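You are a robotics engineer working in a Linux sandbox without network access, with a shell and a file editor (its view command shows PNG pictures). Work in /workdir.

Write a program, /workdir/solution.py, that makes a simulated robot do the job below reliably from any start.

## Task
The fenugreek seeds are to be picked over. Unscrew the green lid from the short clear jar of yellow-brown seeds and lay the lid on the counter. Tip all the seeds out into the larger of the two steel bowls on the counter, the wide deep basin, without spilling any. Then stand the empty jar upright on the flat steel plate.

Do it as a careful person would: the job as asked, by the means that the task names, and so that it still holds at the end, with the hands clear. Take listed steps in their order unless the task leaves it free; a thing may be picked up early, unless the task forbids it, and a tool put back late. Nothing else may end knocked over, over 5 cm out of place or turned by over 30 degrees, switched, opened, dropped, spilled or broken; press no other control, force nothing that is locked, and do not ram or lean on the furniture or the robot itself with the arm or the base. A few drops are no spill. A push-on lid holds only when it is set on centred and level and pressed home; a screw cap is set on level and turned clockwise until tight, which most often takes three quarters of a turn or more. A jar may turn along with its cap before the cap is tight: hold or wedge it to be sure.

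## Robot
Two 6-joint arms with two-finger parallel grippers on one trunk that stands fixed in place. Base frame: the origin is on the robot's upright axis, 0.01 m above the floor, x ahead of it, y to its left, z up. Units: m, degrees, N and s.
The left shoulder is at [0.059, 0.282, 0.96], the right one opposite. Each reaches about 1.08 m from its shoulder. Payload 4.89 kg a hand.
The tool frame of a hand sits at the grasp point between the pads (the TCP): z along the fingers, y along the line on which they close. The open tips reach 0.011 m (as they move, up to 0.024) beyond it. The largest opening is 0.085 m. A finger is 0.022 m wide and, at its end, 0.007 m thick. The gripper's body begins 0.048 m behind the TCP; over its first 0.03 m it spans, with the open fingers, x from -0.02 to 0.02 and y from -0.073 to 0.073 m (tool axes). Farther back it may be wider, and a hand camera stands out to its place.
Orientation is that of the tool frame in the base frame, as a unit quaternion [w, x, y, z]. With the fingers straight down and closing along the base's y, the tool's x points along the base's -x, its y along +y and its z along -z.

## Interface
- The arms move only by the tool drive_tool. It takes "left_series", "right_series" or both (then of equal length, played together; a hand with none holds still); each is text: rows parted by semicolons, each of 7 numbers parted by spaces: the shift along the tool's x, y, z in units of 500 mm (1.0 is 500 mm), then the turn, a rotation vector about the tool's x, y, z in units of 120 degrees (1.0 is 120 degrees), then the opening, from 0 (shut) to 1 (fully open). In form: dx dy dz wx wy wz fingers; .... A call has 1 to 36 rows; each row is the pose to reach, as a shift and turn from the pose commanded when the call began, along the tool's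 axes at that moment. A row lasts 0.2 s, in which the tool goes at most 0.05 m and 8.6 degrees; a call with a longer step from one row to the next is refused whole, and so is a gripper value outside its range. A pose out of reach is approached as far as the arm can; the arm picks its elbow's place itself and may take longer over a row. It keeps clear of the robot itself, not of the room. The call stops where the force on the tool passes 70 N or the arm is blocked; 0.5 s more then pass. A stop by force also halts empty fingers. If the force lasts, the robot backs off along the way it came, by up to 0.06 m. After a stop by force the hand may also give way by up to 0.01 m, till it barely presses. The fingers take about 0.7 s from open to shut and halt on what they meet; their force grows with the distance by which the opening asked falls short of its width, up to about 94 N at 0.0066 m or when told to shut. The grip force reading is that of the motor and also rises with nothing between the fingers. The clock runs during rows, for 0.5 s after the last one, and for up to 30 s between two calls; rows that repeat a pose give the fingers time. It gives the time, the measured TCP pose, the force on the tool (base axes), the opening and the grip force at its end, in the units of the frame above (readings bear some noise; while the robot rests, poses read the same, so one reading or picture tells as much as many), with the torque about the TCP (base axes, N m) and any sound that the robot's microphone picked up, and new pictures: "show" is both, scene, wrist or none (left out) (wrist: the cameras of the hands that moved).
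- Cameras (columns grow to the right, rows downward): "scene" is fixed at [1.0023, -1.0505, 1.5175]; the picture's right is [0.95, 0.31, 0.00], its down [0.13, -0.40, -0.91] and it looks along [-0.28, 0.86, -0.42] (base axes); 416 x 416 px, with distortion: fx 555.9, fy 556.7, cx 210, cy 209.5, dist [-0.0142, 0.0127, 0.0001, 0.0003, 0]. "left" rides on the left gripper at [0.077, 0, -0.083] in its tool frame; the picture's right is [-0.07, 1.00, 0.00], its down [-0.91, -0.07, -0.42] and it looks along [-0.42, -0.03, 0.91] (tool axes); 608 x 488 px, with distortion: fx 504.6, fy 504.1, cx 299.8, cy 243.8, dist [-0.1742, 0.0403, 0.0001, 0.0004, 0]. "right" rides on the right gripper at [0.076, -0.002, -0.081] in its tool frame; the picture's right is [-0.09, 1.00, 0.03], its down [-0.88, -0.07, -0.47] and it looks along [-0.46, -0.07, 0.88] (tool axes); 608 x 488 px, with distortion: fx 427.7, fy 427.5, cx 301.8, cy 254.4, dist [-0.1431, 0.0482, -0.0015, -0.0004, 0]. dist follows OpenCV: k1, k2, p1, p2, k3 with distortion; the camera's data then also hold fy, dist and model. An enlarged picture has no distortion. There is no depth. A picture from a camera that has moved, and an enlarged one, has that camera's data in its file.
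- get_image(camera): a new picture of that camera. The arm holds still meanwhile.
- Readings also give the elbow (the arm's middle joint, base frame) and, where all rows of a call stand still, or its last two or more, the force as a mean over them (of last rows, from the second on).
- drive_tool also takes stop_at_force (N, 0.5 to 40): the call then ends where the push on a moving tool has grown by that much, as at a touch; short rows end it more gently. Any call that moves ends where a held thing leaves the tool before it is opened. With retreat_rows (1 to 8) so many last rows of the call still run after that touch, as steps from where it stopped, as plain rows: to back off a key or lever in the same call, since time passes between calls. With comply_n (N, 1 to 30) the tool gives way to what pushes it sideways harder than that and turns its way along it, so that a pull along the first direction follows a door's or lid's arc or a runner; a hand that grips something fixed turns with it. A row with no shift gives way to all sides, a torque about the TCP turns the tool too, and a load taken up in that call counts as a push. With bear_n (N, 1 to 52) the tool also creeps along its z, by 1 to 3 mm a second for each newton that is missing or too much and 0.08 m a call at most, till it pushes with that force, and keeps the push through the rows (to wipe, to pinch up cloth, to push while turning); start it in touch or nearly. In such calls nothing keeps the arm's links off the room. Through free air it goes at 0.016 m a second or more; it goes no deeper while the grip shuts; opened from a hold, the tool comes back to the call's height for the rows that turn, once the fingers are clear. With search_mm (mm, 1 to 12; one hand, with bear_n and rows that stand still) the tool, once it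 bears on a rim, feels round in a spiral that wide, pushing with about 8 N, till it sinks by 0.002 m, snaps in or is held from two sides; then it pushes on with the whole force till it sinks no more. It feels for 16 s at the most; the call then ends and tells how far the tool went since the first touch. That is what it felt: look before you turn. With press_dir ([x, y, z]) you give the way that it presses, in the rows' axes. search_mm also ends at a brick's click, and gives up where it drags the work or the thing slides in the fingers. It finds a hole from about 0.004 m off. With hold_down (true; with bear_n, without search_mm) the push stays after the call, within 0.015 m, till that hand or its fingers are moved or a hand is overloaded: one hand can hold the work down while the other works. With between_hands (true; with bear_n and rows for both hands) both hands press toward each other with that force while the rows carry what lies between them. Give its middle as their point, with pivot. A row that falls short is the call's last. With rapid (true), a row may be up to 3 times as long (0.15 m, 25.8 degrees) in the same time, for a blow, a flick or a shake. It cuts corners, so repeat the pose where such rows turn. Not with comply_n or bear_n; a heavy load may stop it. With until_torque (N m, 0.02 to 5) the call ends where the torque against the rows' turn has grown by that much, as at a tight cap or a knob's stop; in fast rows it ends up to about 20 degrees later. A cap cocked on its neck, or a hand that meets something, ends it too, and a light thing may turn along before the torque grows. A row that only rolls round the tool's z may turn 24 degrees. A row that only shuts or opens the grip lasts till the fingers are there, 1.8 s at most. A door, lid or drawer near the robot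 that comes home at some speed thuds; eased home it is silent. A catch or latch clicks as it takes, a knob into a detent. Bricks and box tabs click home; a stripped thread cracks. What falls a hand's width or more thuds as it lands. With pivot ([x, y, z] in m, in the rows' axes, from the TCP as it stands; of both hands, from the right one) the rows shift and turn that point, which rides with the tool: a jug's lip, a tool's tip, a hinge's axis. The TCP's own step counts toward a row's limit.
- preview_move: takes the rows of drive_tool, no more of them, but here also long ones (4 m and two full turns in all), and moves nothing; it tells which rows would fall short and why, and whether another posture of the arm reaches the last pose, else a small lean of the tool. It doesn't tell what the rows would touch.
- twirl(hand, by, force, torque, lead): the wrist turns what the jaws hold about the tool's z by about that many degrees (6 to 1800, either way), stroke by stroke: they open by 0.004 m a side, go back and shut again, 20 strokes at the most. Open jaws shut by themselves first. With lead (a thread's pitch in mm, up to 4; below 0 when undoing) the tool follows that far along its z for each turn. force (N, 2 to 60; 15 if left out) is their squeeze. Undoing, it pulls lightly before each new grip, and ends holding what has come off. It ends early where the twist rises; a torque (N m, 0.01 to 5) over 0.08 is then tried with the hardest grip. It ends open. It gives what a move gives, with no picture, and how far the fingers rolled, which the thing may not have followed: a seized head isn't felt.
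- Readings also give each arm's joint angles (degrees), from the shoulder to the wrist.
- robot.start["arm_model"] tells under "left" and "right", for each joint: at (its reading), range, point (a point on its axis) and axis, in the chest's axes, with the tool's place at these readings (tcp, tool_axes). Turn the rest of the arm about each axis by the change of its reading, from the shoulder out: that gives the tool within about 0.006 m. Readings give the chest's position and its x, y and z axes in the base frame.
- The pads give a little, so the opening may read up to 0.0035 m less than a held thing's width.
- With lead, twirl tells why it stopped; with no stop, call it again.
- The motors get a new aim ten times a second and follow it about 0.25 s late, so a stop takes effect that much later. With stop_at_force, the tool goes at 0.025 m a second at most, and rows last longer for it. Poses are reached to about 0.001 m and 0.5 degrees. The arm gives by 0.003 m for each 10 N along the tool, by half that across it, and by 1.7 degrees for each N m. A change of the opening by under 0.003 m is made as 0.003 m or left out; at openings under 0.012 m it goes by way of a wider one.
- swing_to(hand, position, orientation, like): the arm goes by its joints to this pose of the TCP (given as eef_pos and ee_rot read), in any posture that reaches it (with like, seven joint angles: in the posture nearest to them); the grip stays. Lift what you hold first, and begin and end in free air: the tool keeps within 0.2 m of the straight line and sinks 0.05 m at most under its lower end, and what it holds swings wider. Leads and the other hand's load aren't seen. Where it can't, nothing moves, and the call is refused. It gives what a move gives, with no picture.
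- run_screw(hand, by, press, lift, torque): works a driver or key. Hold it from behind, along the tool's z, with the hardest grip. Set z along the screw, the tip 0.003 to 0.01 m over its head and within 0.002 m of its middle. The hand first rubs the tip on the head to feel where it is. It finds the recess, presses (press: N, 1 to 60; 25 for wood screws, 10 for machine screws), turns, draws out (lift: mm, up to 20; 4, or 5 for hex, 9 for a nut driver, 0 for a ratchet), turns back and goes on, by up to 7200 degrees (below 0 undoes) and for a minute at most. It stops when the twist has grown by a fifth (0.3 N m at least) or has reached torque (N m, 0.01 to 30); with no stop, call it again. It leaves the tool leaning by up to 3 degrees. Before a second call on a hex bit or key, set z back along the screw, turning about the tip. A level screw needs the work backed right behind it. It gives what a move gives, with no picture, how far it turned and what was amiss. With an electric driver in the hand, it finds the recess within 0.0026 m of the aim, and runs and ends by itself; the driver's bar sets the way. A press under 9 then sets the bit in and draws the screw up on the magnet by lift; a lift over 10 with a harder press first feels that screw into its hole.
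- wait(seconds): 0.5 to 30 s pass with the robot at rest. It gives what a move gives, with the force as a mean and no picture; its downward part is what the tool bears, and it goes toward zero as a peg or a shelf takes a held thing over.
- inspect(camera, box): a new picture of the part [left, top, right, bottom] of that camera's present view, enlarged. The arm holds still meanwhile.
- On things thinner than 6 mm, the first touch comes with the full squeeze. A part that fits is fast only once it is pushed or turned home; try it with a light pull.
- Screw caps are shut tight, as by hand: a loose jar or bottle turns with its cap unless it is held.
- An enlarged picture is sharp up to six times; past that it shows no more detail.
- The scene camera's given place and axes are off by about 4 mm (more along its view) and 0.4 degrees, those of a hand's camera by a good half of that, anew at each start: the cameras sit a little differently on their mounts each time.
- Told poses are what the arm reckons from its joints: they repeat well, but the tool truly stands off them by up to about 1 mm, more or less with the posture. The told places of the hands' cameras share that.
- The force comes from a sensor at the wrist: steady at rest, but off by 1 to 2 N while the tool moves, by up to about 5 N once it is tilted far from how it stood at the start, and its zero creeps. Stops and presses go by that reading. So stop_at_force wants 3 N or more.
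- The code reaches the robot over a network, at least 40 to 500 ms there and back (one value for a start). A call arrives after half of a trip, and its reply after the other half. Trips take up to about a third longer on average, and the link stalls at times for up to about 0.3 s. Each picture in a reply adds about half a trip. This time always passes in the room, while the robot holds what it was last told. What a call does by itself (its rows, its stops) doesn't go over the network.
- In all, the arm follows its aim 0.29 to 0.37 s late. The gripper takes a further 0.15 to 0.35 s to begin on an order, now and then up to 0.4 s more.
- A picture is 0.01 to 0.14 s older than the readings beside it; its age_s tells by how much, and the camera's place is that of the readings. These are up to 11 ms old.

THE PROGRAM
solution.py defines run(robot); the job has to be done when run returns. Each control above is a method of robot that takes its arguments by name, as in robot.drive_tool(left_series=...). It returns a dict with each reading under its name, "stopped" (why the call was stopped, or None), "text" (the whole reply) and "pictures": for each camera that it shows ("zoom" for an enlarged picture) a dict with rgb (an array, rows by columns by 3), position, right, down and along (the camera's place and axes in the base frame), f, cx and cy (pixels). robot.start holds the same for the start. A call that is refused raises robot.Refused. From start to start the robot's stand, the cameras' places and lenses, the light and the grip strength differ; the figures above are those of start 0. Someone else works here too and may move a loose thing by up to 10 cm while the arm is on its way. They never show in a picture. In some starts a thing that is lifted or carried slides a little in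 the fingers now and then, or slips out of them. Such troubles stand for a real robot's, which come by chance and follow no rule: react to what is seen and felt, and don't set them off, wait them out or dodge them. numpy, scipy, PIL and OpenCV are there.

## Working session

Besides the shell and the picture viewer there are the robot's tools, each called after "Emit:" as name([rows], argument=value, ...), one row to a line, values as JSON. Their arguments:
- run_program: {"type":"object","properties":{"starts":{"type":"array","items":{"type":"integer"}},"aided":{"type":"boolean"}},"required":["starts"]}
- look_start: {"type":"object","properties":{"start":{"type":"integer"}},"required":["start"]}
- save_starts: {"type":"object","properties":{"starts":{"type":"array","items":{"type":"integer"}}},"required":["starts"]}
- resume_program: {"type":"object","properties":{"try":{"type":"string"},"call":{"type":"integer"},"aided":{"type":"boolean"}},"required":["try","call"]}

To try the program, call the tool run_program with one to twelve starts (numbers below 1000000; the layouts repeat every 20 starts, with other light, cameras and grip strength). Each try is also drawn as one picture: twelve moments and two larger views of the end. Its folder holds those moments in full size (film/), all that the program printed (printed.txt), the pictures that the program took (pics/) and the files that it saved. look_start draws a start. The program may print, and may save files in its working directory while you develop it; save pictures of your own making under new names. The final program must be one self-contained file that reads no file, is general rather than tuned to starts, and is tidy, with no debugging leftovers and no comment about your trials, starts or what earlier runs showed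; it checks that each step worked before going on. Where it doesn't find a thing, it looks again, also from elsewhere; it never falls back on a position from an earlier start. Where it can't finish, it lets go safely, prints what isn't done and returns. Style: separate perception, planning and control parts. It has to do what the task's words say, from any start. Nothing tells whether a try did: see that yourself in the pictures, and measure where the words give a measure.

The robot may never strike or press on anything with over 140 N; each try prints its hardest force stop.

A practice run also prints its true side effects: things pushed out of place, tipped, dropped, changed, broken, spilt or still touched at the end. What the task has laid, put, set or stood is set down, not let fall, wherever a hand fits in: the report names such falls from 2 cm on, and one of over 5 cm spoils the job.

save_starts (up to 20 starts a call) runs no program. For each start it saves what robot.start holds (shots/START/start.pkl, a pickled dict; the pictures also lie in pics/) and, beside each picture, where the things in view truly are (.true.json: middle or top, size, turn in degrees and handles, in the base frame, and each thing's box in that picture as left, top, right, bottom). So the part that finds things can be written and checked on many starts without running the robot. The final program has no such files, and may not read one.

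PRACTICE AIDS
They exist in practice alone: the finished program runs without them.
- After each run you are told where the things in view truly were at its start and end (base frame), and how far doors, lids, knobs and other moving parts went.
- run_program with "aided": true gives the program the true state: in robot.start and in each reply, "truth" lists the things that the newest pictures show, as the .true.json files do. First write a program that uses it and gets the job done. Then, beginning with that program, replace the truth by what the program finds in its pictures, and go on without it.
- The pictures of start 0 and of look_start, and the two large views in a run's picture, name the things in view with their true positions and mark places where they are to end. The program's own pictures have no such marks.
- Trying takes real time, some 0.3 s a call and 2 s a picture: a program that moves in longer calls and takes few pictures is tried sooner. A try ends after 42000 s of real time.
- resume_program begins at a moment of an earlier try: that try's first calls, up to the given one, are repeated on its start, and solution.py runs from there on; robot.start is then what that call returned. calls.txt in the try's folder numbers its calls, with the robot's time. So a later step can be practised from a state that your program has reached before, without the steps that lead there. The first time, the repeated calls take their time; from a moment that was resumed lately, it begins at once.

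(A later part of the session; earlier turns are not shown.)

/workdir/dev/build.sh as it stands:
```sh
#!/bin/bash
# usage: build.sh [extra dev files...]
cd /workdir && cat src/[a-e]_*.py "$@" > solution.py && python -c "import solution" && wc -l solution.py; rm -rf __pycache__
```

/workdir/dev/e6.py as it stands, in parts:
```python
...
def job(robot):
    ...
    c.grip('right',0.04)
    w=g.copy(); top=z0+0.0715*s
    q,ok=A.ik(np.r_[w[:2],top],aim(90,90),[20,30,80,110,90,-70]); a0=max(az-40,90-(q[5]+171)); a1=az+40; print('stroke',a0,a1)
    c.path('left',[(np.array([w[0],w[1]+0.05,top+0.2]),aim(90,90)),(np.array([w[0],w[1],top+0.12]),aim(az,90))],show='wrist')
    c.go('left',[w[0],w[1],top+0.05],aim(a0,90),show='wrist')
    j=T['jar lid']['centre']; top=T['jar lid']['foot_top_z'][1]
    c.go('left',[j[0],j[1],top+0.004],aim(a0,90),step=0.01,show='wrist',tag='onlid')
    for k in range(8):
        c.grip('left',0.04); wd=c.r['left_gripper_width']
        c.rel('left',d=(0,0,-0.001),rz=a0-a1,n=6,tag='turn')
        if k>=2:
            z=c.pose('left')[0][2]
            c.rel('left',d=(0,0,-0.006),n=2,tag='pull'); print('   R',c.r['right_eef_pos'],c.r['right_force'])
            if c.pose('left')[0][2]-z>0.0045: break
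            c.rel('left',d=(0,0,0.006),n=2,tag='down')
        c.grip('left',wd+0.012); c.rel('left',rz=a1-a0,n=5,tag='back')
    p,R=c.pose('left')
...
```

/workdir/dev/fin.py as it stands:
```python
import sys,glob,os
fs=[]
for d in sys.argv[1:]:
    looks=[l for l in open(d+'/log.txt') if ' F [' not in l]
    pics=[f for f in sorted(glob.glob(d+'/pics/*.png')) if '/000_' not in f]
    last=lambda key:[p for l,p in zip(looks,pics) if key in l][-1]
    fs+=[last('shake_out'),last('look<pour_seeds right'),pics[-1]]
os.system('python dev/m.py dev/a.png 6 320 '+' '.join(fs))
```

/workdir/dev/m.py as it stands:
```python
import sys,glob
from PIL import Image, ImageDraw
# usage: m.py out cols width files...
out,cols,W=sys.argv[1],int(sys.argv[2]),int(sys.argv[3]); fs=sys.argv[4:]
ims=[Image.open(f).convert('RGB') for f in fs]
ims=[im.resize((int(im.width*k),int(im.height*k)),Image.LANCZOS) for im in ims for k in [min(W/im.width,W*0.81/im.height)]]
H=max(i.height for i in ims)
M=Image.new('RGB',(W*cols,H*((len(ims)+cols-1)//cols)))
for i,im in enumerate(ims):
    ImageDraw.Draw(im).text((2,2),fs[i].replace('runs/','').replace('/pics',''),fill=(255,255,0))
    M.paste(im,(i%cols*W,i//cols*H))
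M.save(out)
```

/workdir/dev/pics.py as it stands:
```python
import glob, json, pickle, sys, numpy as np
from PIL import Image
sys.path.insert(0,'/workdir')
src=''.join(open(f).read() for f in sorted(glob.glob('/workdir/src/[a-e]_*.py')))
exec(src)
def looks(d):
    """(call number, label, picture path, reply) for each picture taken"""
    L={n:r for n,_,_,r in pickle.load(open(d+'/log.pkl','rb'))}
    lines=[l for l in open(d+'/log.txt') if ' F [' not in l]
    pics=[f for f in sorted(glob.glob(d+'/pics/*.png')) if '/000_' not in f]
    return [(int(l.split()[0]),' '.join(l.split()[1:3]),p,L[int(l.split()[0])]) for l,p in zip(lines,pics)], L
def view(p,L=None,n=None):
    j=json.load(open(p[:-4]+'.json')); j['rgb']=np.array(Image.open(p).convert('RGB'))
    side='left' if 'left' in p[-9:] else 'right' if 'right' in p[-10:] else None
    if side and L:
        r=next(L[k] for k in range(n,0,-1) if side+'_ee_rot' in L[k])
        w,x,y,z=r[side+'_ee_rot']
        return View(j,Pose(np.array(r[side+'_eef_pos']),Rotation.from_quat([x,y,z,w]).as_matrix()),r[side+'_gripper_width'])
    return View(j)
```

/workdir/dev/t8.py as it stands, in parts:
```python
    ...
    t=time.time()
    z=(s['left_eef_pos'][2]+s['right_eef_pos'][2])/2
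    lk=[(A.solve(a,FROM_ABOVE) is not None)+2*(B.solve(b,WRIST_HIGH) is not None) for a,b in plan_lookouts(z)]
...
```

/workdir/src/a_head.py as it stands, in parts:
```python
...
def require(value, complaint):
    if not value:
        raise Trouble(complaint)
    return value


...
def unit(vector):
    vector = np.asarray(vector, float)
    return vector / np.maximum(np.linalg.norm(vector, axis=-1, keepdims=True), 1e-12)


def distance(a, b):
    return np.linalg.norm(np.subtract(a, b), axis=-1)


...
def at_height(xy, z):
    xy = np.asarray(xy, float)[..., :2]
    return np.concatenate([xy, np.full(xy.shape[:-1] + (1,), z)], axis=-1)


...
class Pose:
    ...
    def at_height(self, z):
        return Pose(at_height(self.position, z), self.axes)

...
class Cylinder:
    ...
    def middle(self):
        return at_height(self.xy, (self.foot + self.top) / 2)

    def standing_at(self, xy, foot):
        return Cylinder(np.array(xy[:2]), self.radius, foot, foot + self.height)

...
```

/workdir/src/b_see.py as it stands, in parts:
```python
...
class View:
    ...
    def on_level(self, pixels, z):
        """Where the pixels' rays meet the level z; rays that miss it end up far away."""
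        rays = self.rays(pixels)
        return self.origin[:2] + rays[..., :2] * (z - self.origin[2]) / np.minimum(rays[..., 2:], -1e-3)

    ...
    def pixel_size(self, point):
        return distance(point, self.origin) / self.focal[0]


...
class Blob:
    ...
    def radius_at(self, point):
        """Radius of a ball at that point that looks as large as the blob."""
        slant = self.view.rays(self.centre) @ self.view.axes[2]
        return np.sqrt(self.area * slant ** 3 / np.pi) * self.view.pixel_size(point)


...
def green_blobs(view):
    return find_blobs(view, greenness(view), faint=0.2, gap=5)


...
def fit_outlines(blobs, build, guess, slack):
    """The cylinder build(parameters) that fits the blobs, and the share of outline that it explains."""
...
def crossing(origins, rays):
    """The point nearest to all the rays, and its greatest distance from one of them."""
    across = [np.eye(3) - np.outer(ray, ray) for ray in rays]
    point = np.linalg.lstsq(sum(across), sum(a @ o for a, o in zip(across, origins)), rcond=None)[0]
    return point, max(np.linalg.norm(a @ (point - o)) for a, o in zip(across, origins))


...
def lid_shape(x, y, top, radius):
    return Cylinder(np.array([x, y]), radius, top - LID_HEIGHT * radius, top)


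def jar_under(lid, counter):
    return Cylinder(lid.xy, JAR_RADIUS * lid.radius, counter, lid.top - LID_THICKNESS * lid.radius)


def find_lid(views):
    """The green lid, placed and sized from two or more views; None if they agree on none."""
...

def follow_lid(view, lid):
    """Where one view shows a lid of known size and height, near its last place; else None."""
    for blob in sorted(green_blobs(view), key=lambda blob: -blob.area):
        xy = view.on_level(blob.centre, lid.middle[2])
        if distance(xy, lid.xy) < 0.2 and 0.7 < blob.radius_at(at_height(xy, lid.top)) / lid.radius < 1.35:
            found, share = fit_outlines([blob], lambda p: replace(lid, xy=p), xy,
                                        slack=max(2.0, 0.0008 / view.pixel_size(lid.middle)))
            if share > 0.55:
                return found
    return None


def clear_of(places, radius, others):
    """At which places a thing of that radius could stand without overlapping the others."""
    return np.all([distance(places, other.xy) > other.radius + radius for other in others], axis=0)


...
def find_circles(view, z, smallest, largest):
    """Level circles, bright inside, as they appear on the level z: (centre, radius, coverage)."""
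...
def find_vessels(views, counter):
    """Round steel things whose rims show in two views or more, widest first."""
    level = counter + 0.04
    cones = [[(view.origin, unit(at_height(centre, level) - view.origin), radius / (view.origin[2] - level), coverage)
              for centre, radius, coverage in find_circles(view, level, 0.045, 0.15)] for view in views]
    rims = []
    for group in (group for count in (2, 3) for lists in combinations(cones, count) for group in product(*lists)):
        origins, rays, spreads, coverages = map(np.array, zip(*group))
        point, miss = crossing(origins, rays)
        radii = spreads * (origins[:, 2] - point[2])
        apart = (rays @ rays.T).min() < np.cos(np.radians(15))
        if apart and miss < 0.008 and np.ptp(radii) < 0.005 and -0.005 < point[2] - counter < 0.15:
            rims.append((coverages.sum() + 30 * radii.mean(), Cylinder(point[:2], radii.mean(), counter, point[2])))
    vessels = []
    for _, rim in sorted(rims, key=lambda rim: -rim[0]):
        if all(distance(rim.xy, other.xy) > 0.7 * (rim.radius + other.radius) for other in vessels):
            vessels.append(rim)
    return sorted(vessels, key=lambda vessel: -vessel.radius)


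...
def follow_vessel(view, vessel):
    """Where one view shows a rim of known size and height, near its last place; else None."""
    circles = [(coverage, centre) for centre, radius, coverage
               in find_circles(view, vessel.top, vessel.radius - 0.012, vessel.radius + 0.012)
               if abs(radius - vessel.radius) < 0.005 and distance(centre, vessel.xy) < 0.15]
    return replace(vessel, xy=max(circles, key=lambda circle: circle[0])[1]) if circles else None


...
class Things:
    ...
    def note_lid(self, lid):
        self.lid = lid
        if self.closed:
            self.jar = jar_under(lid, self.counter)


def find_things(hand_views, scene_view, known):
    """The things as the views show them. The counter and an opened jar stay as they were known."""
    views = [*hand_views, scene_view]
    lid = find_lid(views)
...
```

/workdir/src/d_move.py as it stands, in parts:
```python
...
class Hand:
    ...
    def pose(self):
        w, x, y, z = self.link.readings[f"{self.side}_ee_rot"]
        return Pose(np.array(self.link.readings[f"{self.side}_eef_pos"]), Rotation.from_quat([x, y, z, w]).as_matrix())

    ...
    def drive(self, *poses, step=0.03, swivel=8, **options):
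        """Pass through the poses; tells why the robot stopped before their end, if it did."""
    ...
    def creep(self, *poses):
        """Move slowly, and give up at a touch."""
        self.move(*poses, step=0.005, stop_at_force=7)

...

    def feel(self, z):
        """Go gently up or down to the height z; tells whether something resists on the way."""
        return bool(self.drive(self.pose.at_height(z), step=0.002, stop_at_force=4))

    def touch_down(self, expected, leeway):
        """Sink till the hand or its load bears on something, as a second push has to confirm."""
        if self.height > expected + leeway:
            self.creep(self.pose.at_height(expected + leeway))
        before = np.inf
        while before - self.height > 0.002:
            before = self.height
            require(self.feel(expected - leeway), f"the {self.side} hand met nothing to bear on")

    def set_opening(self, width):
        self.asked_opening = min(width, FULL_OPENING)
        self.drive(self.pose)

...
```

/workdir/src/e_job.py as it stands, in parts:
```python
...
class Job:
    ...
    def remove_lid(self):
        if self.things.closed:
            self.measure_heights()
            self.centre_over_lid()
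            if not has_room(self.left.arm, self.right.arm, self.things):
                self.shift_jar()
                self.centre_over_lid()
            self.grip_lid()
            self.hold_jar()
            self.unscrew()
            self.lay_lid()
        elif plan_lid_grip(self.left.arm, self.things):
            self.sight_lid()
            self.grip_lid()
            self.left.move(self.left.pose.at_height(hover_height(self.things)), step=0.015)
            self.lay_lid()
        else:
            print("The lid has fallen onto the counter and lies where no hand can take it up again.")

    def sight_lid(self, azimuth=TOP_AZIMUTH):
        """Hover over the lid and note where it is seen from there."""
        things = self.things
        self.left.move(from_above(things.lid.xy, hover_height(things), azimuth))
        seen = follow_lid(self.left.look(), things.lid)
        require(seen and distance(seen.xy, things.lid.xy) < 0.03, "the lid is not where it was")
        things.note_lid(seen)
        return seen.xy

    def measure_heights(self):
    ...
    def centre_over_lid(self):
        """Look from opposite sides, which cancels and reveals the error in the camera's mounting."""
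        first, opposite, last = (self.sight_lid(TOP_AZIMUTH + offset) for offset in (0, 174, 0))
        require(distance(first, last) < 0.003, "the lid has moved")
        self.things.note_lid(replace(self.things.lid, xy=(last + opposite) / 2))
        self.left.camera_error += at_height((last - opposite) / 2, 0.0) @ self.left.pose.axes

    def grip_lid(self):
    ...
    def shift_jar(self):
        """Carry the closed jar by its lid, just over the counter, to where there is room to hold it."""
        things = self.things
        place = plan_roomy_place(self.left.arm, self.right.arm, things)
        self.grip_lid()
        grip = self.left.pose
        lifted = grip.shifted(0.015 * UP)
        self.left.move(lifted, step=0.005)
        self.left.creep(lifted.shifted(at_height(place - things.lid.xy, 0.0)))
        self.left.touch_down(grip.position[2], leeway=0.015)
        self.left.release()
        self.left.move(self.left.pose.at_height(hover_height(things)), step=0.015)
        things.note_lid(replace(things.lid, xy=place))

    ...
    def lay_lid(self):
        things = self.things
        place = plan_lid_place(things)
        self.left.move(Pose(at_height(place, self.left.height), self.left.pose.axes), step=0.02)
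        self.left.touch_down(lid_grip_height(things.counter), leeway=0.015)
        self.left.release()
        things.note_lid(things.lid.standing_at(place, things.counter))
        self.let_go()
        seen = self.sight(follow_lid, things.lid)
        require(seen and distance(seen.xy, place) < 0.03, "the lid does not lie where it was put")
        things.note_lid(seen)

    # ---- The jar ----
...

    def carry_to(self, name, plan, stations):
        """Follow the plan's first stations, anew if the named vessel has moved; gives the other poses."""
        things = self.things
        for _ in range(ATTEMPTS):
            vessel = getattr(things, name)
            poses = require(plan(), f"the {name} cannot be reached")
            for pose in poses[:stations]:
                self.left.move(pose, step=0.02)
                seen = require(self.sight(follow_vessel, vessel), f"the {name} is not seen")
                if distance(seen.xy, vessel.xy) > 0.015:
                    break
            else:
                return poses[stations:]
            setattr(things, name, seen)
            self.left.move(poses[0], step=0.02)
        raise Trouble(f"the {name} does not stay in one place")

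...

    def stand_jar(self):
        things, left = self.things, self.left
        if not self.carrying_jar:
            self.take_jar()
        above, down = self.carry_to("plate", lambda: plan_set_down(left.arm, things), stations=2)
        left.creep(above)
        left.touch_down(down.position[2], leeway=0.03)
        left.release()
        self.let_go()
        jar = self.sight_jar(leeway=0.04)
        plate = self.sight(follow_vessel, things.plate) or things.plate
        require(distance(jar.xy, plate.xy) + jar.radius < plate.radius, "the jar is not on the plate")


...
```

View /workdir/dev/a.png

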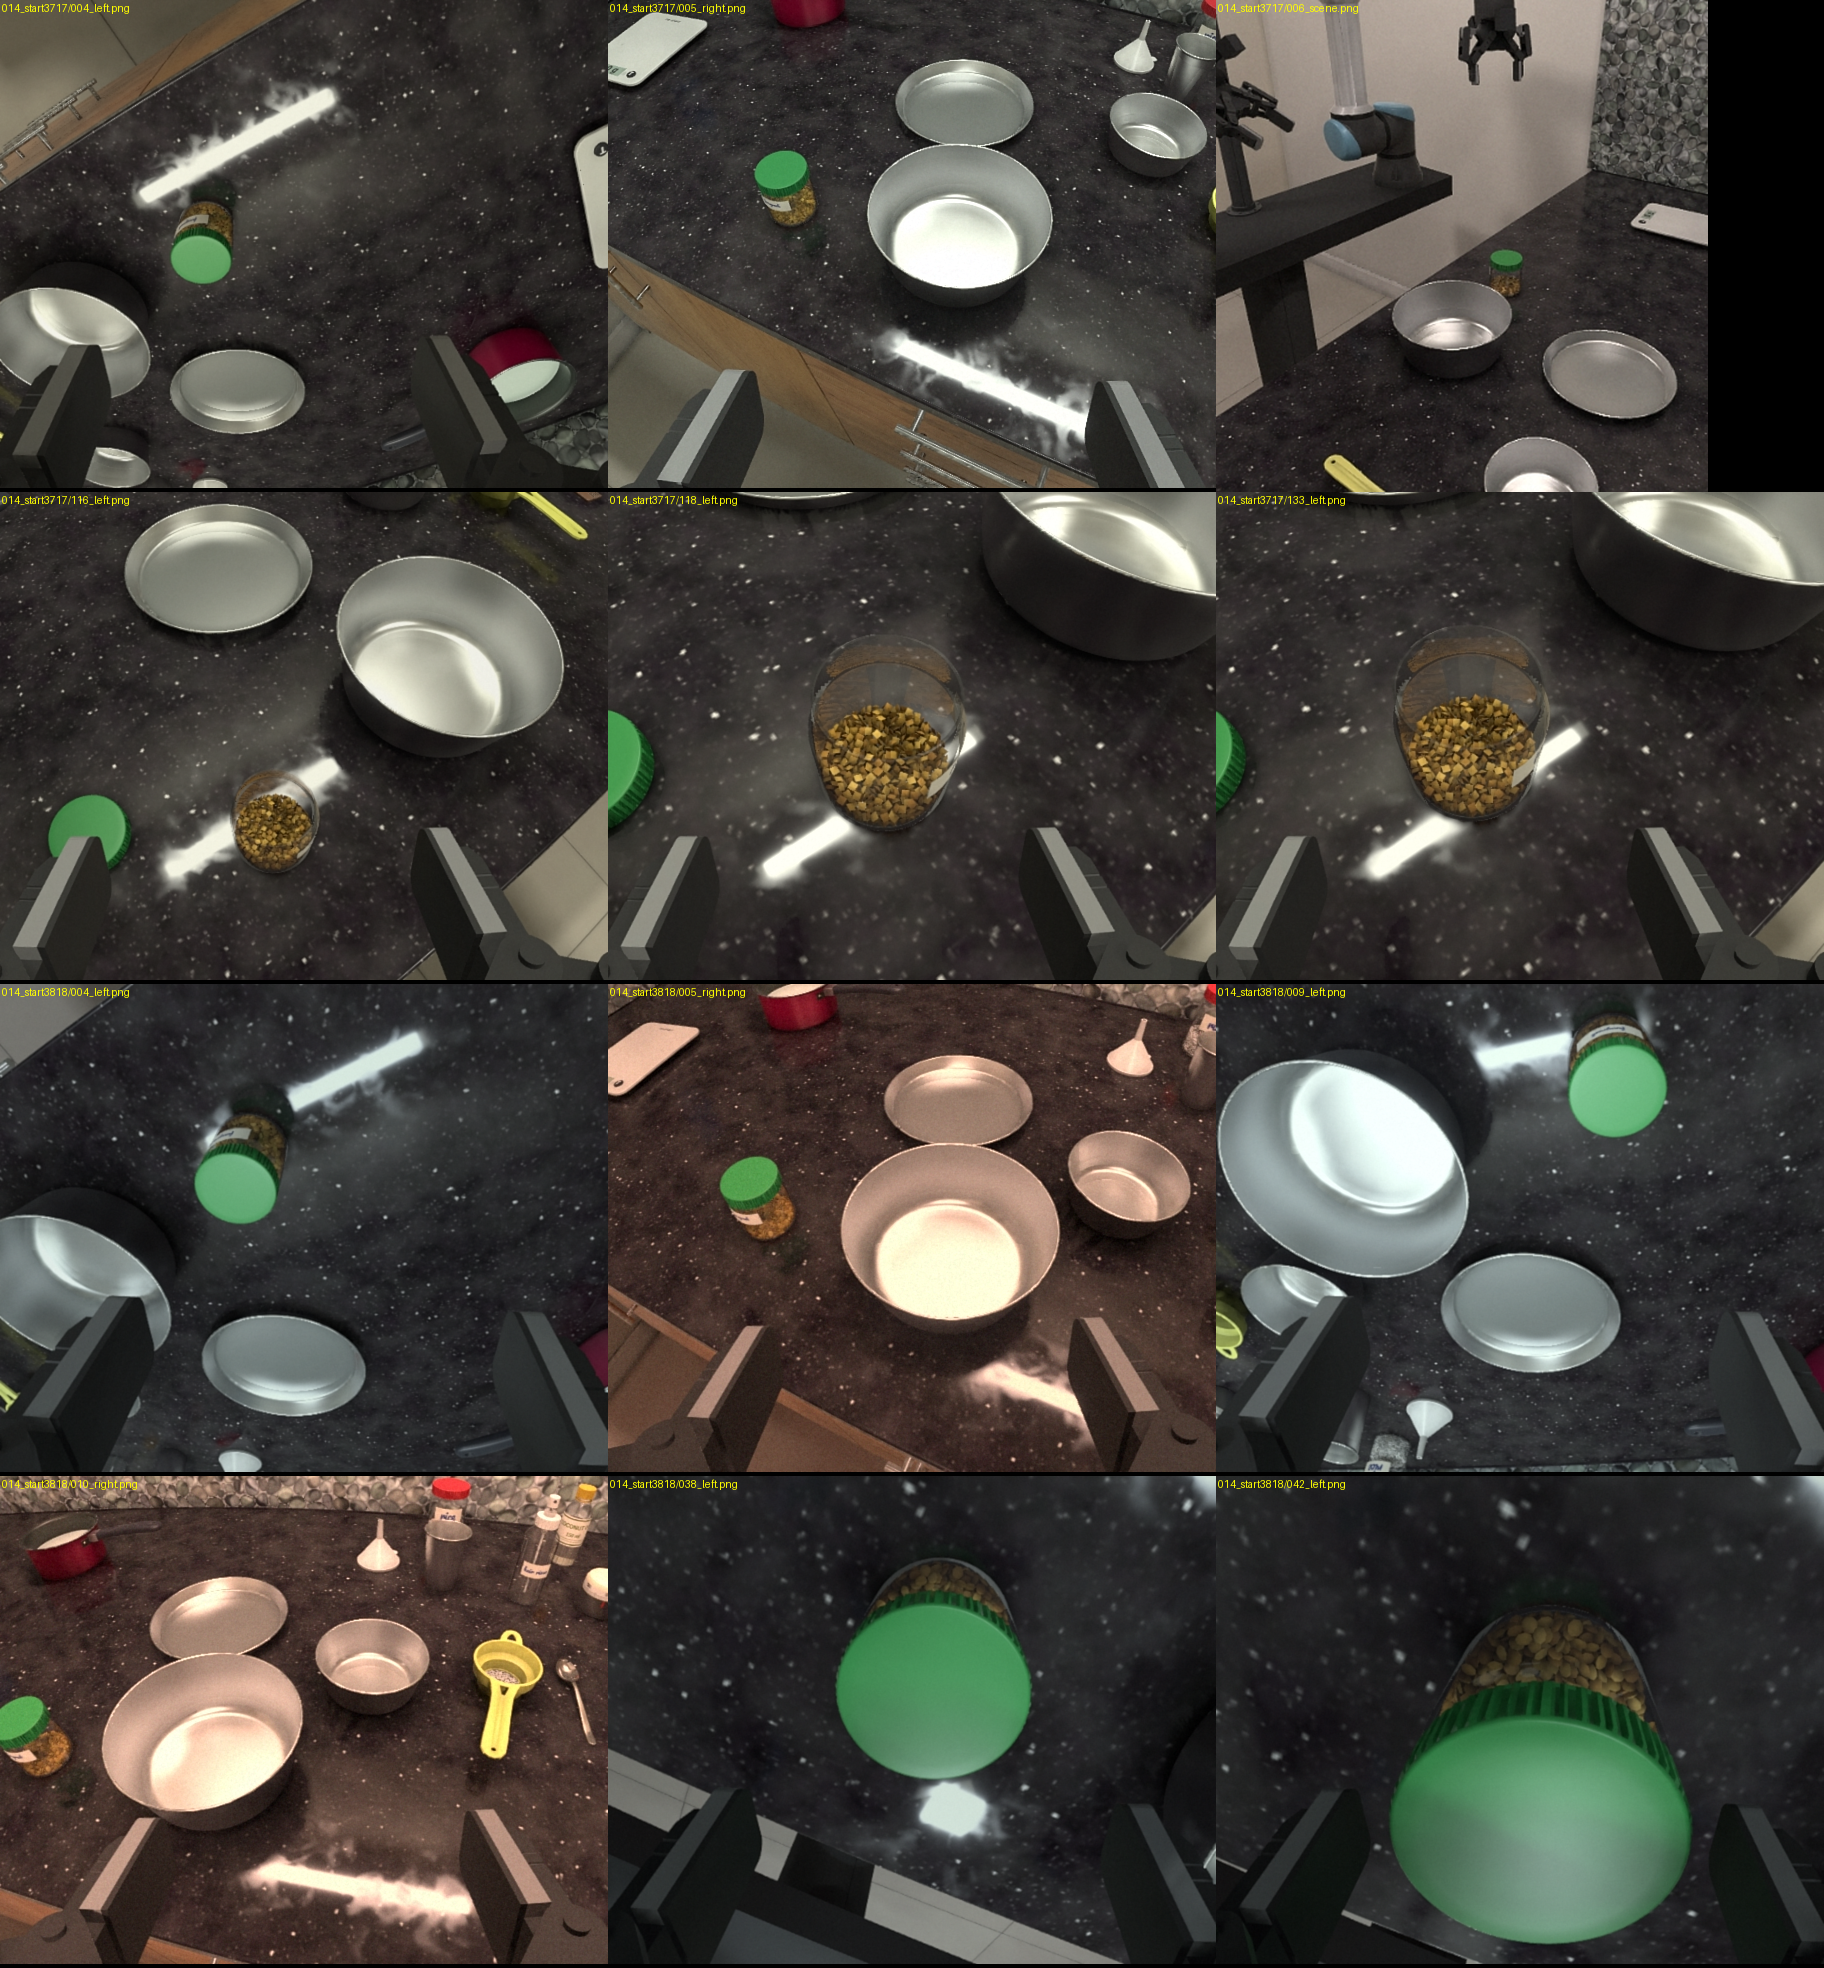

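```bash
cd /workdir && python - <<'E'
exec(open('dev/pics.py').read())
np.set_printoptions(suppress=True,precision=4)
b,L=looks('runs/014_start3818')
V={n:view(p,L,n) for n,l,p,r in b}
for ns in ((3,4,5),(8,9,10)):
    vs=[V[n] for n in ns]
    lid=find_lid(vs); print(lid)
    print(find_vessels(vs,0.93))
    for v in vs: print([(c.round(3),round(r,3),round(k,2)) for c,r,k in find_circles(v,0.97,0.045,0.15)])
    print([[(bb.centre.round(),bb.area) for bb in green_blobs(v)] for v in vs])
ims=[]
for n in (3,4,33):
    v=V[n]; im=np.clip(v.rgb,0,255).astype(np.uint8).copy()
    for bb in green_blobs(v):
        for q in bb.outline: cv2.circle(im,tuple(q.astype(int)),1,(255,0,0),-1)
    ims.append(im)
Image.fromarray(np.hstack(ims)).save('dev/a.png')
v=V[33]; print(v.rgb[400,350],v.rgb[440,350],v.rgb[100,100], np.array(Image.open([p for n,l,p,r in b if n==33][0]))[[400,440,100],[350,350,100]])
E
grep -h "feel<unscrew" runs/01[24]_start*/log.txt | awk '{print $NF=="" ? "" : $0}' | cut -c1-150 | sed 's/feel<unscrew<remove_lid//' | awk '{print $6,$10,$(NF-1),$NF}' | column -c 200
```

```text
Cylinder(xy=array([0.6259, 0.1122]), radius=np.float64(0.034219800257444276), foot=np.float64(0.9950283496935236), top=np.float64(1.0121382498222458))
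[Cylinder(xy=array([ 0.9248, -0.011 ]), radius=np.float64(0.11142587784604178), foot=0.93, top=np.float64(0.9558600240686649)), Cylinder(xy=array([ 0.6644, -0.1142]), radius=np.float64(0.08375384181807463), foot=0.93, top=np.float64(0.9415311963833439)), Cylinder(xy=array([ 0.8371, -0.2638]), radius=np.float64(0.07145446845411066), foot=0.93, top=np.float64(0.9954463384532284))]
[(array([0.904, 0.002]), np.float64(0.107), 1.0), (array([ 0.648, -0.116]), np.float64(0.05), 0.48), (array([0.887, 0.014]), np.float64(0.089), 0.71), (array([ 0.65 , -0.085]), np.float64(0.079), 0.52)]
[(array([ 0.861, -0.265]), np.float64(0.075), 1.0), (array([ 0.704, -0.1  ]), np.float64(0.12), 1.0), (array([ 0.906, -0.018]), np.float64(0.106), 1.0), (array([ 0.65 , -0.122]), np.float64(0.076), 0.92), (array([ 0.807, -0.26 ]), np.float64(0.051), 0.73), (array([1.027, 0.361]), np.float64(0.061), 0.44), (array([ 0.654, -0.116]), np.float64(0.07), 0.69)]
[(array([0.927, 0.003]), np.float64(0.11), 0.98), (array([ 0.833, -0.321]), np.float64(0.077), 0.96), (array([ 0.641, -0.213]), np.float64(0.12), 0.94), (array([0.93 , 0.022]), np.float64(0.093), 0.69), (array([ 0.834, -0.327]), np.float64(0.074), 0.56)]
[[(array([236., 200.]), 5410.0)], [(array([142., 198.]), 2556.0)], [(array([248., 297.]), 690.5)]]
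Cylinder(xy=array([0.625 , 0.1123]), radius=np.float64(0.03428761372997852), foot=np.float64(0.996012513674199), top=np.float64(1.0131563205391882))
[Cylinder(xy=array([ 0.9254, -0.0136]), radius=np.float64(0.11169946932434467), foot=0.93, top=np.float64(0.95496808073071)), Cylinder(xy=array([ 0.6678, -0.1202]), radius=np.float64(0.10549139316786504), foot=0.93, top=np.float64(1.0200568827776793)), Cylinder(xy=array([ 0.8373, -0.2682]), radius=np.float64(0.07180181107435249), foot=0.93, top=np.float64(0.9943495988164759))]
[(array([ 0.904, -0.007]), np.float64(0.107), 1.0), (array([ 0.693, -0.151]), np.float64(0.123), 0.83), (array([ 0.647, -0.099]), np.float64(0.077), 0.88), (array([ 0.886, -0.003]), np.float64(0.09), 0.6), (array([ 0.664, -0.093]), np.float64(0.059), 0.5), (array([ 0.651, -0.111]), np.float64(0.067), 0.62), (array([ 0.652, -0.098]), np.float64(0.079), 0.79), (array([ 0.647, -0.095]), np.float64(0.074), 0.58)]
[(array([ 0.863, -0.264]), np.float64(0.075), 1.0), (array([ 0.885, -0.44 ]), np.float64(0.045), 0.75), (array([ 0.906, -0.025]), np.float64(0.106), 0.88), (array([ 0.706, -0.09 ]), np.float64(0.12), 0.9), (array([ 1.251, -0.349]), np.float64(0.047), 0.69), (array([ 0.807, -0.271]), np.float64(0.051), 0.83), (array([ 0.649, -0.132]), np.float64(0.076), 0.67), (array([ 0.661, -0.123]), np.float64(0.066), 0.6), (array([ 0.668, -0.144]), np.float64(0.055), 0.44), (array([ 0.667, -0.138]), np.float64(0.059), 0.46), (array([ 0.657, -0.121]), np.float64(0.064), 0.5), (array([ 0.909, -0.023]), np.float64(0.103), 0.67)]
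[(array([0.927, 0.003]), np.float64(0.11), 0.98), (array([ 0.834, -0.321]), np.float64(0.077), 0.96), (array([ 0.641, -0.213]), np.float64(0.12), 0.94), (array([0.931, 0.022]), np.float64(0.093), 0.71), (array([ 0.833, -0.318]), np.float64(0.075), 0.67), (array([ 0.639, -0.218]), np.float64(0.118), 0.6), (array([ 0.645, -0.216]), np.float64(0.124), 0.58)]
[[(array([401., 104.]), 7987.5)], [(array([ 22., 245.]), 2033.0), (array([507., 244.]), 300.5), (array([490., 246.]), 338.5)], [(array([248., 297.]), 689.0)]]
[128.8    157.5294 137.0833] [121.6444 158.5392 131.25  ] [34.7556 35.3431 35.    ] [[126 156 141]
 [119 157 135]
 [ 34  35  36]]bash: column: command not found
```

View /workdir/dev/a.png

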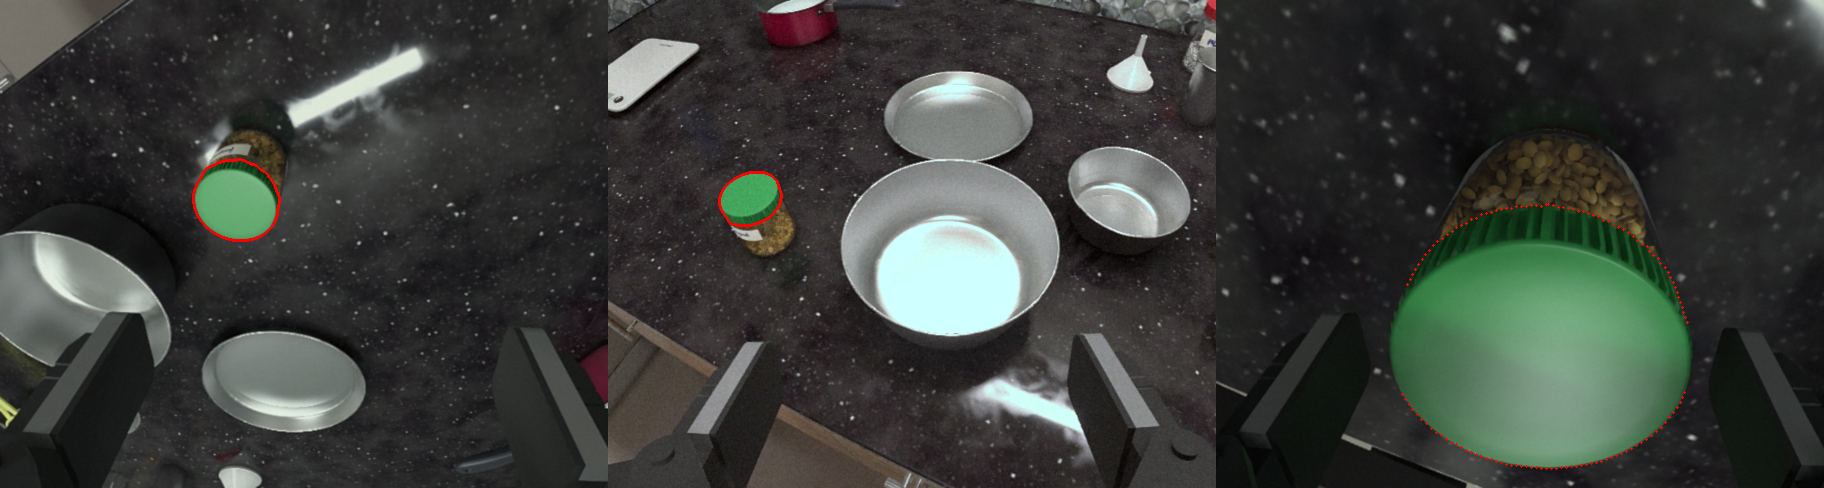

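```bash
cd /workdir && python - <<'E'
exec(open('dev/pics.py').read())
np.set_printoptions(suppress=True,precision=4)
for d in sorted(glob.glob('runs/01[24]_*')):
    b,L=looks(d)
    V={n:view(p,L,n) for n,l,p,r in b if n<36}
    vs=[V[n] for n in (3,4,5)]
    lid=find_lid(vs)
    lines=[l for l in open(d+'/log.txt') if 'feel<touch_down<feel_height' in l]
    zs=[L[int(l.split()[0])]['left_eef_pos'][2]-0.024 for l in lines]; top,counter=max(zs),min(zs)
    n=[n for n,l,p,r in b if 'grip_lid' in l][0]; v=V[n]
    w=[L[int(l.split()[0])]['left_gripper_width'] for l in open(d+'/log.txt') if 'grip<grip_lid' in l][0]
    L0=lid_shape(*v.tool.position[:2],top,lid.radius)
    blob=max(green_blobs(v),key=lambda b:b.area)
    f,share=fit_outlines([blob],lambda p:replace(L0,xy=p),L0.xy,max(2,0.0008/v.pixel_size(L0.middle)))
    g,share2=fit_outlines([blob],lambda p:replace(L0,xy=p[:2],radius=p[2]),[*L0.xy,L0.radius],max(2,0.0008/v.pixel_size(L0.middle)))
    # basin rim
    level=counter+0.04; out=[]
    cs=[max(find_circles(x,level,0.045,0.15),key=lambda c:c[1]+0.02*c[2]) for x in vs[1:]]
    o=np.array([x.origin for x in vs[1:]]); rays=np.array([unit(at_height(c[0],level)-x.origin) for c,x in zip(cs,vs[1:])])
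    pt,miss=crossing(o,rays); rad=np.array([c[1] for c in cs])/(o[:,2]-level)*(o[:,2]-pt[2])
    print(d[-4:],'r %.4f w/2 %.4f dtop %.4f share %.2f'%(lid.radius,w/2,lid.top-top,share),(f.xy-L0.xy),'free r %.4f share %.2f'%(g.radius,share2),g.xy-L0.xy,'basin miss %.4f'%miss,rad)
E
grep -h "feel<unscrew" runs/01[24]_start*/log.txt | awk '{printf "%s:%s ", $1, ($NF ~ /^[0-9]+$/ ? $NF : "free")} END{print ""}'
```

```text
2000 r 0.0308 w/2 0.0304 dtop 0.0004 share 1.00 [-0.0006 -0.0005] free r 0.0298 share 1.00 [0.0004 0.0001] basin miss 0.0028 [0.0949 0.099 ]
2101 r 0.0314 w/2 0.0307 dtop -0.0019 share 0.61 [ 0.0007 -0.0006] free r 0.0295 share 1.00 [0.0027 0.0007] basin miss 0.0054 [0.0981 0.0987]
2202 r 0.0328 w/2 0.0331 dtop 0.0087 share 0.81 [-0.0024 -0.0009] free r 0.0348 share 1.00 [-0.0033 -0.0031] basin miss 0.0002 [0.1067 0.1069]
2304 r 0.0311 w/2 0.0307 dtop 0.0025 share 0.93 [ 0.0001 -0.0007] free r 0.0323 share 1.00 [-0.0001 -0.0018] basin miss 0.0021 [0.0956 0.0984]
2405 r 0.0352 w/2 0.0346 dtop 0.0003 share 1.00 [-0.0016 -0.0017] free r 0.0354 share 1.00 [-0.0017 -0.0017] basin miss 0.0014 [0.1098 0.1116]
2506 r 0.0349 w/2 0.0344 dtop 0.0015 share 1.00 [0.0015 0.001 ] free r 0.0341 share 1.00 [0.0019 0.0012] basin miss 0.0028 [0.1087 0.1112]
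2607 r 0.0313 w/2 0.0312 dtop 0.0069 share 1.00 [0.0005 0.0005] free r 0.0312 share 1.00 [0.0006 0.0006] basin miss 0.0021 [0.0999 0.1009]
2708 r 0.0303 w/2 0.0299 dtop 0.0035 share 1.00 [-0.0008  0.0004] free r 0.0300 share 1.00 [-0.0007  0.0005] basin miss 0.0023 [0.0948 0.0961]
2809 r 0.0330 w/2 0.0333 dtop 0.0040 share 1.00 [-0.0002  0.0017] free r 0.0322 share 1.00 [0.0007 0.0021] basin miss 0.0018 [0.1044 0.1068]
2910 r 0.0338 w/2 0.0333 dtop 0.0023 share 0.85 [-0.0001 -0.0014] free r 0.0323 share 1.00 [ 0.0013 -0.0005] basin miss 0.0055 [0.1032 0.1067]
3003 r 0.0299 w/2 0.0296 dtop 0.0064 share 1.00 [-0.0013  0.0017] free r 0.0305 share 1.00 [-0.0015  0.0016] basin miss 0.0015 [0.0947 0.096 ]
3111 r 0.0335 w/2 0.0335 dtop 0.0057 share 1.00 [0.0004 0.0009] free r 0.0337 share 1.00 [0.0003 0.0009] basin miss 0.0014 [0.1043 0.1076]
3212 r 0.0341 w/2 0.0342 dtop 0.0056 share 1.00 [-0.0037  0.0005] free r 0.0350 share 1.00 [-0.0047  0.0004] basin miss 0.0039 [0.1088 0.1128]
3313 r 0.0309 w/2 0.0303 dtop 0.0015 share 1.00 [0.0013 0.0006] free r 0.0316 share 1.00 [0.001  0.0004] basin miss 0.0009 [0.0979 0.0977]
3414 r 0.0331 w/2 0.0328 dtop 0.0016 share 1.00 [-0.0007  0.0009] free r 0.0320 share 1.00 [0.0004 0.0012] basin miss 0.0006 [0.104  0.1054]
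3515 r 0.0307 w/2 0.0304 dtop 0.0005 share 1.00 [0.0017 0.0005] free r 0.0308 share 1.00 [0.0016 0.0005] basin miss 0.0024 [0.0964 0.0982]
3616 r 0.0304 w/2 0.0299 dtop -0.0001 share 0.59 [0.0025 0.001 ] free r 0.0285 share 1.00 [0.0045 0.0024] basin miss 0.0043 [0.0952 0.0961]
3717 r 0.0304 w/2 0.0300 dtop -0.0012 share 1.00 [-0.001  -0.0005] free r 0.0295 share 1.00 [-0.0003 -0.0001] basin miss 0.0001 [0.0947 0.096 ]
3818 r 0.0342 w/2 0.0338 dtop 0.0048 share 0.60 [ 0.0004 -0.0001] free r 0.0366 share 1.00 [-0.0021  0.0006] basin miss 0.0012 [0.1028 0.1084]
3919 r 0.0344 w/2 0.0342 dtop 0.0026 share 1.00 [-0.0003  0.0002] free r 0.0353 share 1.00 [-0.0011  0.0001] basin miss 0.0043 [0.1095 0.1091]
45:4 51:free 45:4 51:free 45:1 51:free 45:4 51:free 45:3 51:4 57:free 45:1 51:free 45:1 51:1 57:free 45:5 51:free 45:4 51:free 45:4 51:free 45:4 51:free 45:4 51:3 57:free 45:4 51:4 57:free 45:4 51:4 57:free 45:4 51:free 45:4 51:4 57:free 45:4 51:1 57:free 45:4 51:7 57:4 63:5 69:5 75:free 87:4 93:free 45:1 51:free 
```

```bash
cd /workdir && python - <<'E'
import re
p='src/b_see.py'; s=open(p).read()
old=s[s.index('def follow_lid'):s.index('def clear_of')]
new='''def follow_lid(view, lid):
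    """Where one view shows a lid of known size, near its last place and height; else None."""
    for blob in sorted(green_blobs(view), key=lambda blob: -blob.area):
        xy = view.on_level(blob.centre, lid.middle[2])
        if distance(xy, lid.xy) < 0.2 and 0.7 < blob.radius_at(at_height(xy, lid.top)) / lid.radius < 1.35:
            found, share = fit_outlines([blob], lambda p: lid.standing_at(p, p[2]), [*xy, lid.foot],
                                        slack=max(2.0, 0.0008 / view.pixel_size(lid.middle)))
            if share > 0.55 and abs(found.foot - lid.foot) < 0.025:
                return found
    return None


'''
s=s.replace(old,new)
s=s.replace("if apart and miss < 0.008 and np.ptp(radii) < 0.005 and","if apart and miss < 0.012 and np.ptp(radii) < 0.008 and")
open(p,'w').write(s)

p='src/d_move.py'; s=open(p).read()
old=s[s.index('    def feel(self'):s.index('    def set_opening')]
new='''    def feel(self, z):
        """Go gently up or down to the height z; tells whether something resists twice at one place."""
        last_stop = np.inf
        while self.drive(self.pose.at_height(z), step=0.002, stop_at_force=4):
            if abs(self.height - last_stop) < 0.0015:
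                return True
            last_stop = self.height
        return False

    def touch_down(self, expected, leeway):
        """Sink till the hand or its load bears on something."""
        if self.height > expected + leeway:
            self.creep(self.pose.at_height(expected + leeway))
        require(self.feel(expected - leeway), f"the {self.side} hand met nothing to bear on")

'''
s=s.replace(old,new)
open(p,'w').write(s)

p='src/e_job.py'; s=open(p).read()
s=s.replace('''        things.note_lid(seen)
        return seen.xy
''','''        things.move_lid(seen.xy)
        return seen.middle
''')
s=s.replace('''        self.things.note_lid(replace(self.things.lid, xy=(last + opposite) / 2))
        self.left.camera_error += at_height((last - opposite) / 2, 0.0) @ self.left.pose.axes
''','''        self.things.move_lid((last + opposite)[:2] / 2)
        self.left.camera_error += (last - self.things.lid.middle) @ self.left.pose.axes
''')
s=s.replace("things.note_lid(replace(things.lid, xy=place))","things.move_lid(place)")
s=s.replace('''"the lid does not lie where it was put")
        things.note_lid(seen)
''','''"the lid does not lie where it was put")
        things.move_lid(seen.xy)
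''')
open(p,'w').write(s)
p='src/b_see.py'; s=open(p).read()
s=s.replace('''            self.jar = jar_under(lid, self.counter)

''','''            self.jar = jar_under(lid, self.counter)

    def move_lid(self, xy):
        self.note_lid(replace(self.lid, xy=xy))

''')
open(p,'w').write(s)
E
cat > dev/t10.py <<'E'
exec(open('dev/pics.py').read())
np.set_printoptions(suppress=True,precision=1,linewidth=250)
from multiprocessing import Pool
def one(d):
    b,L=looks(d); out=d[-4:]
    V={n:view(p,L,n) for n,l,p,r in b}
    th=find_things([V[3],V[4]],V[5],None)
    if th is None: return out+' NONE'
    lines=[l for l in open(d+'/log.txt') if 'feel<touch_down<feel_height' in l]
    zs=[L[int(l.split()[0])]['left_eef_pos'][2]-0.024 for l in lines]; top,counter=max(zs),min(zs)
    lid=lid_shape(*th.lid.xy,top,th.lid.radius)
    f,o,l=[follow_lid(V[n],lid).middle for n,l,p,r in b if 'centre_over' in l][:3]
    n3=[n for n,l_,p,r in b if 'centre_over' in l_][2]
    lid=replace(lid,xy=(l+o)[:2]/2); err=(l-lid.middle)@V[n3].tool.axes
    for n,lab,p,r in b:
        if lab.endswith('left'): V[n].origin-=V[n].tool.axes@err
    n=[n for n,l,p,r in b if 'grip_lid' in l][0]
    out+=' xy %s rep %.1f err %s close %s'%(1000*lid.xy,1000*distance(f,l),1000*err,1000*(follow_lid(V[n],lid).middle-lid.middle))
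    n=[n for n,l,p,r in b if 'lay_lid' in l][0]; k=[int(l.split()[0]) for l in open(d+'/log.txt') if 'release<lay_lid' in l][0]
    laid=lid.standing_at(L[k]['left_eef_pos'],counter); s=follow_lid(V[n],laid); out+=' laid %s'%(s and 1000*(s.middle-laid.middle))
    out+='\n    basin %s plate %s'%(1000*np.r_[th.basin.xy,th.basin.radius,th.basin.top-counter],1000*np.r_[th.plate.xy,th.plate.radius,th.plate.top-counter])
    nshake=[n for n,l,p,r in b if 'shake' in l][0]
    for n,lab,p,r in b:
        if 'carry_to' in lab or 'stand_jar' in lab:
            v=th.basin if n<nshake else th.plate
            cs=[c for c in find_circles(V[n],v.top,v.radius-0.016,v.radius+0.016) if distance(c[0],v.xy)<0.15]
            c=max(cs,key=lambda c:c[2]) if cs else None
            out+=' %s%s:'%('B' if n<nshake else 'P',lab.split()[1][0])+('%.0f/%.0f/%.0f'%(1000*distance(c[0],v.xy),1000*(c[1]-v.radius),100*c[2]) if c else '-')
    return out
cv2.setNumThreads(1)
for o in Pool(4).map(one,sorted(sum((glob.glob(a) for a in sys.argv[1:]),[]))): print(o)
E
OMP_NUM_THREADS=1 python dev/t10.py 'runs/01[24]_*'
```

```text
2000 xy [649.5  98.4] rep 0.2 err [-1.7 -0.1  3.1] close [-0.1  0.1  0.4] laid [ 0.7 -0.1  1. ]
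    basin [ 681.4 -112.    97.    81.1] plate [918.4 -23.5 101.7  20. ] Bl:- Br:4/-3/79 Pl:3/-1/85 Pl:2/-2/60
2101 xy [683.   78.2] rep 0.5 err [-1.7  0.1  6.1] close [-0.1  0.3  0.6] laid [ 0.1 -0.5  0.2]
    basin [ 697.4 -139.1   98.4   75.5] plate [943.5 -63.4 103.3  17.3] Bl:- Br:6/-0/85 Pl:6/0/81 Pl:6/0/60
2202 xy [622.9 147.3] rep 0.2 err [ 0.5 -0.4 -5. ] close [-0.  -0.4 -0.1] laid [-0.3  0.2  1.7]
    basin [675.5 -69.9 106.8  78.3] plate [924.6  38.5 110.6  21.1] Bl:7/-2/46 Pl:5/-3/85 Pl:4/-3/62
2304 xy [676.   98.5] rep 0.2 err [ 2.1  1.3 -2.4] close [-0.1 -0.1  0.5] laid [ 0.3  0.6 -0.8]
    basin [ 697.1 -112.2   97.7   78.2] plate [937.2 -30.4 102.3  20.7] Bl:- Br:2/-2/81 Pl:4/-1/85 Pl:4/-2/69
2405 xy [695.9 163.3] rep 0.3 err [-1.7  0.4  0.4] close [-0.4 -0.2  0.7] laid [ 1.9  0.7 -0.3]
    basin [749.2 -72.1 110.6  83.8] plate [1011.7   47.6  116.1   18.2] Bl:3/0/44 Pl:2/0/79 Pl:3/0/58
2506 xy [703.1  30.2] rep 0.3 err [0.7 0.7 2.1] close [-0.5 -0.2  0.2] laid [1.  1.1 0.6]
    basin [ 718.7 -210.1  110.    88.7] plate [ 995.4 -135.9  115.7   21.4] Bl:- Br:4/-2/85 Pl:4/-1/88 Pl:4/-2/65
2607 xy [647.6 168.1] rep 0.4 err [0.5 0.1 0.3] close [ 0.1  0.2 -0.2] laid [0.8 0.  0.2]
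    basin [692.6 -44.1  99.9  80.6] plate [928.4  60.9 104.5  23.7] Bl:- Br:2/0/73 Pl:3/-4/85 Pl:2/-5/62 Pr:5/1/75
2708 xy [702.4 116.8] rep 0.3 err [-1.4 -0.6  1.1] close [0.2 0.2 0.4] laid [ 0.1 -0.   0.9]
    basin [740.8 -86.3  95.3  76.1] plate [970.8   6.7  99.9  19.8] Bl:- Br:2/-1/75 Pl:3/-2/83 Pl:3/-2/58 Pr:2/-0/79
2809 xy [646.3  86. ] rep 0.6 err [ 0.1 -1.5  1.4] close [-0.2  0.1 -0.7] laid [0.4 0.4 1.9]
    basin [ 688.5 -139.5  105.6   85.5] plate [942.  -37.6 110.8  20.6] Bl:- Br:4/-2/77 Pl:2/-2/83 Pl:1/-3/56
2910 xy [674.4 -11.8] rep 0.5 err [-2.2  1.2  4.5] close [-0.1 -0.1  0.6] laid [1.  0.6 0.2]
    basin [ 671.9 -241.5  105.    89.4] plate [ 938.7 -172.5  110.3   24.9] Bl:- Br:6/-2/85 Pl:10/-1/81 Pl:10/-2/60
3003 xy [728.9  35.2] rep 0.3 err [ 1.5 -2.2 -1.1] close [ 0.1 -0.3  0.3] laid [ 0.7 -1.2 -1.8]
    basin [ 735.8 -170.3   95.3   76.7] plate [ 974.2 -111.3   99.9   20.6] Bl:- Br:3/-1/79 Pl:3/-3/83 Pl:5/-9/60 Pl:3/-3/92
3111 xy [596.5 207.1] rep 0.4 err [ 1.4 -0.6 -0.9] close [-0.2  0.  -0.5] laid [-0.1  0.9  2. ]
    basin [653.9 -16.9 105.8  88.7] plate [899.  106.8 110.9  27.3] Bl:- Br:2/-1/83 Pl:1/-4/79 Pl:1/-6/60 Pl:1/-3/85
3212 xy [654.1 179.7] rep 0.2 err [-2.  -2.2 -1.4] close [0.4 0.3 0.8] laid [-0.3 -0.5  1.6]
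    basin [717.2 -48.9 109.2  87.1] plate [973.2  75.5 114.8  23.7] Bl:- Br:4/-2/85 Pl:9/-4/81 Pl:8/-5/60 Pl:8/-4/69
3313 xy [706.6 164.9] rep 0.3 err [ 3.5  0.3 -1.3] close [-0.5 -0.4  0.5] laid [-0.  -0.4  0.4]
    basin [753.8 -40.5  97.6  73.9] plate [983.6  65.5 102.4  16.1] Bl:- Br:1/-0/75 Pl:1/-0/81 Pl:1/-0/56 Pl:1/-1/96
3414 xy [633.8  55.9] rep 0.4 err [-1.6 -0.8  2.8] close [ 0.1 -0.1  0.1] laid [-0.1 -0.4  2. ]
    basin [ 647.3 -171.7  104.7   80.8] plate [910.3 -99.8 109.7  19.1] Bl:- Pl:1/-1/81 Pl:1/-1/60 Pl:1/-1/88
3515 xy [681.2 168.8] rep 0.4 err [1.4 0.4 0.5] close [0.4 0.  0.6] laid [-0.9 -0.5  0.8]
    basin [725.7 -35.5  96.9  73.9] plate [956.1  69.8 101.6  15.2] Bl:- Br:3/-1/77 Pl:2/0/81 Pl:2/0/60 Pl:1/-0/96
3616 xy [710.2 189. ] rep 0.2 err [0.6 0.3 6.3] close [-0.3 -0.3  0.7] laid [ 0.5 -0.4  1.3]
    basin [750.4 -14.9  95.8  71.6] plate [978.7  84.8 100.5  14.8] Bl:- Br:7/0/81 Pl:4/1/83 Pl:3/1/60 Pl:3/0/92
3717 xy [694.2 109.4] rep 0.2 err [-2.6 -0.   3.4] close [0.3 0.3 1. ] laid [-4.3 -9.1  0.4]
    basin [736.7 -96.8  95.4  73.1] plate [963.7   4.5 100.1  16.8] Bl:- Br:1/-1/83 Pl:3/0/90 Pl:3/0/62 Pl:3/0/94
3818 xy [630.5 114.4] rep 0.5 err [ 4.1 -2.3 -5. ] close [-0.2 -0.5 -0. ] laid [0.4 1.3 0.3]
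    basin [ 669.1 -116.6  105.5   93.6] plate [924.8 -11.  111.4  27.7] Bl:- Br:5/-3/71 Pl:4/-3/81 Pl:5/-5/60 Pl:5/-2/92
3919 xy [642.1 123.2] rep 0.3 err [ 0.7 -1.  -1.8] close [ 0.5 -0.4  0.2] laid [-0.6  2.9  1.1]
    basin [ 683.4 -111.9  109.3   84. ] plate [946.3  -2.3 114.3  18.9] Bl:- Br:6/0/85 Pl:3/-1/79 Pl:3/-2/58 Pl:3/-1/88
```

```bash
cd /workdir && python - <<'E'
p='src/b_see.py'; s=open(p).read()
s=s.replace("if abs(radius - vessel.radius) < 0.005 and","if abs(radius - vessel.radius) < 0.008 and")
open(p,'w').write(s)
p='src/e_job.py'; s=open(p).read()
s=s.replace("if distance(seen.xy, vessel.xy) > 0.015:","if distance(seen.xy, vessel.xy) > 0.018:")
open(p,'w').write(s)
E
python dev/fin.py runs/014_*; dev/build.sh dev/spy.py
```

```text
1263 solution.py
```

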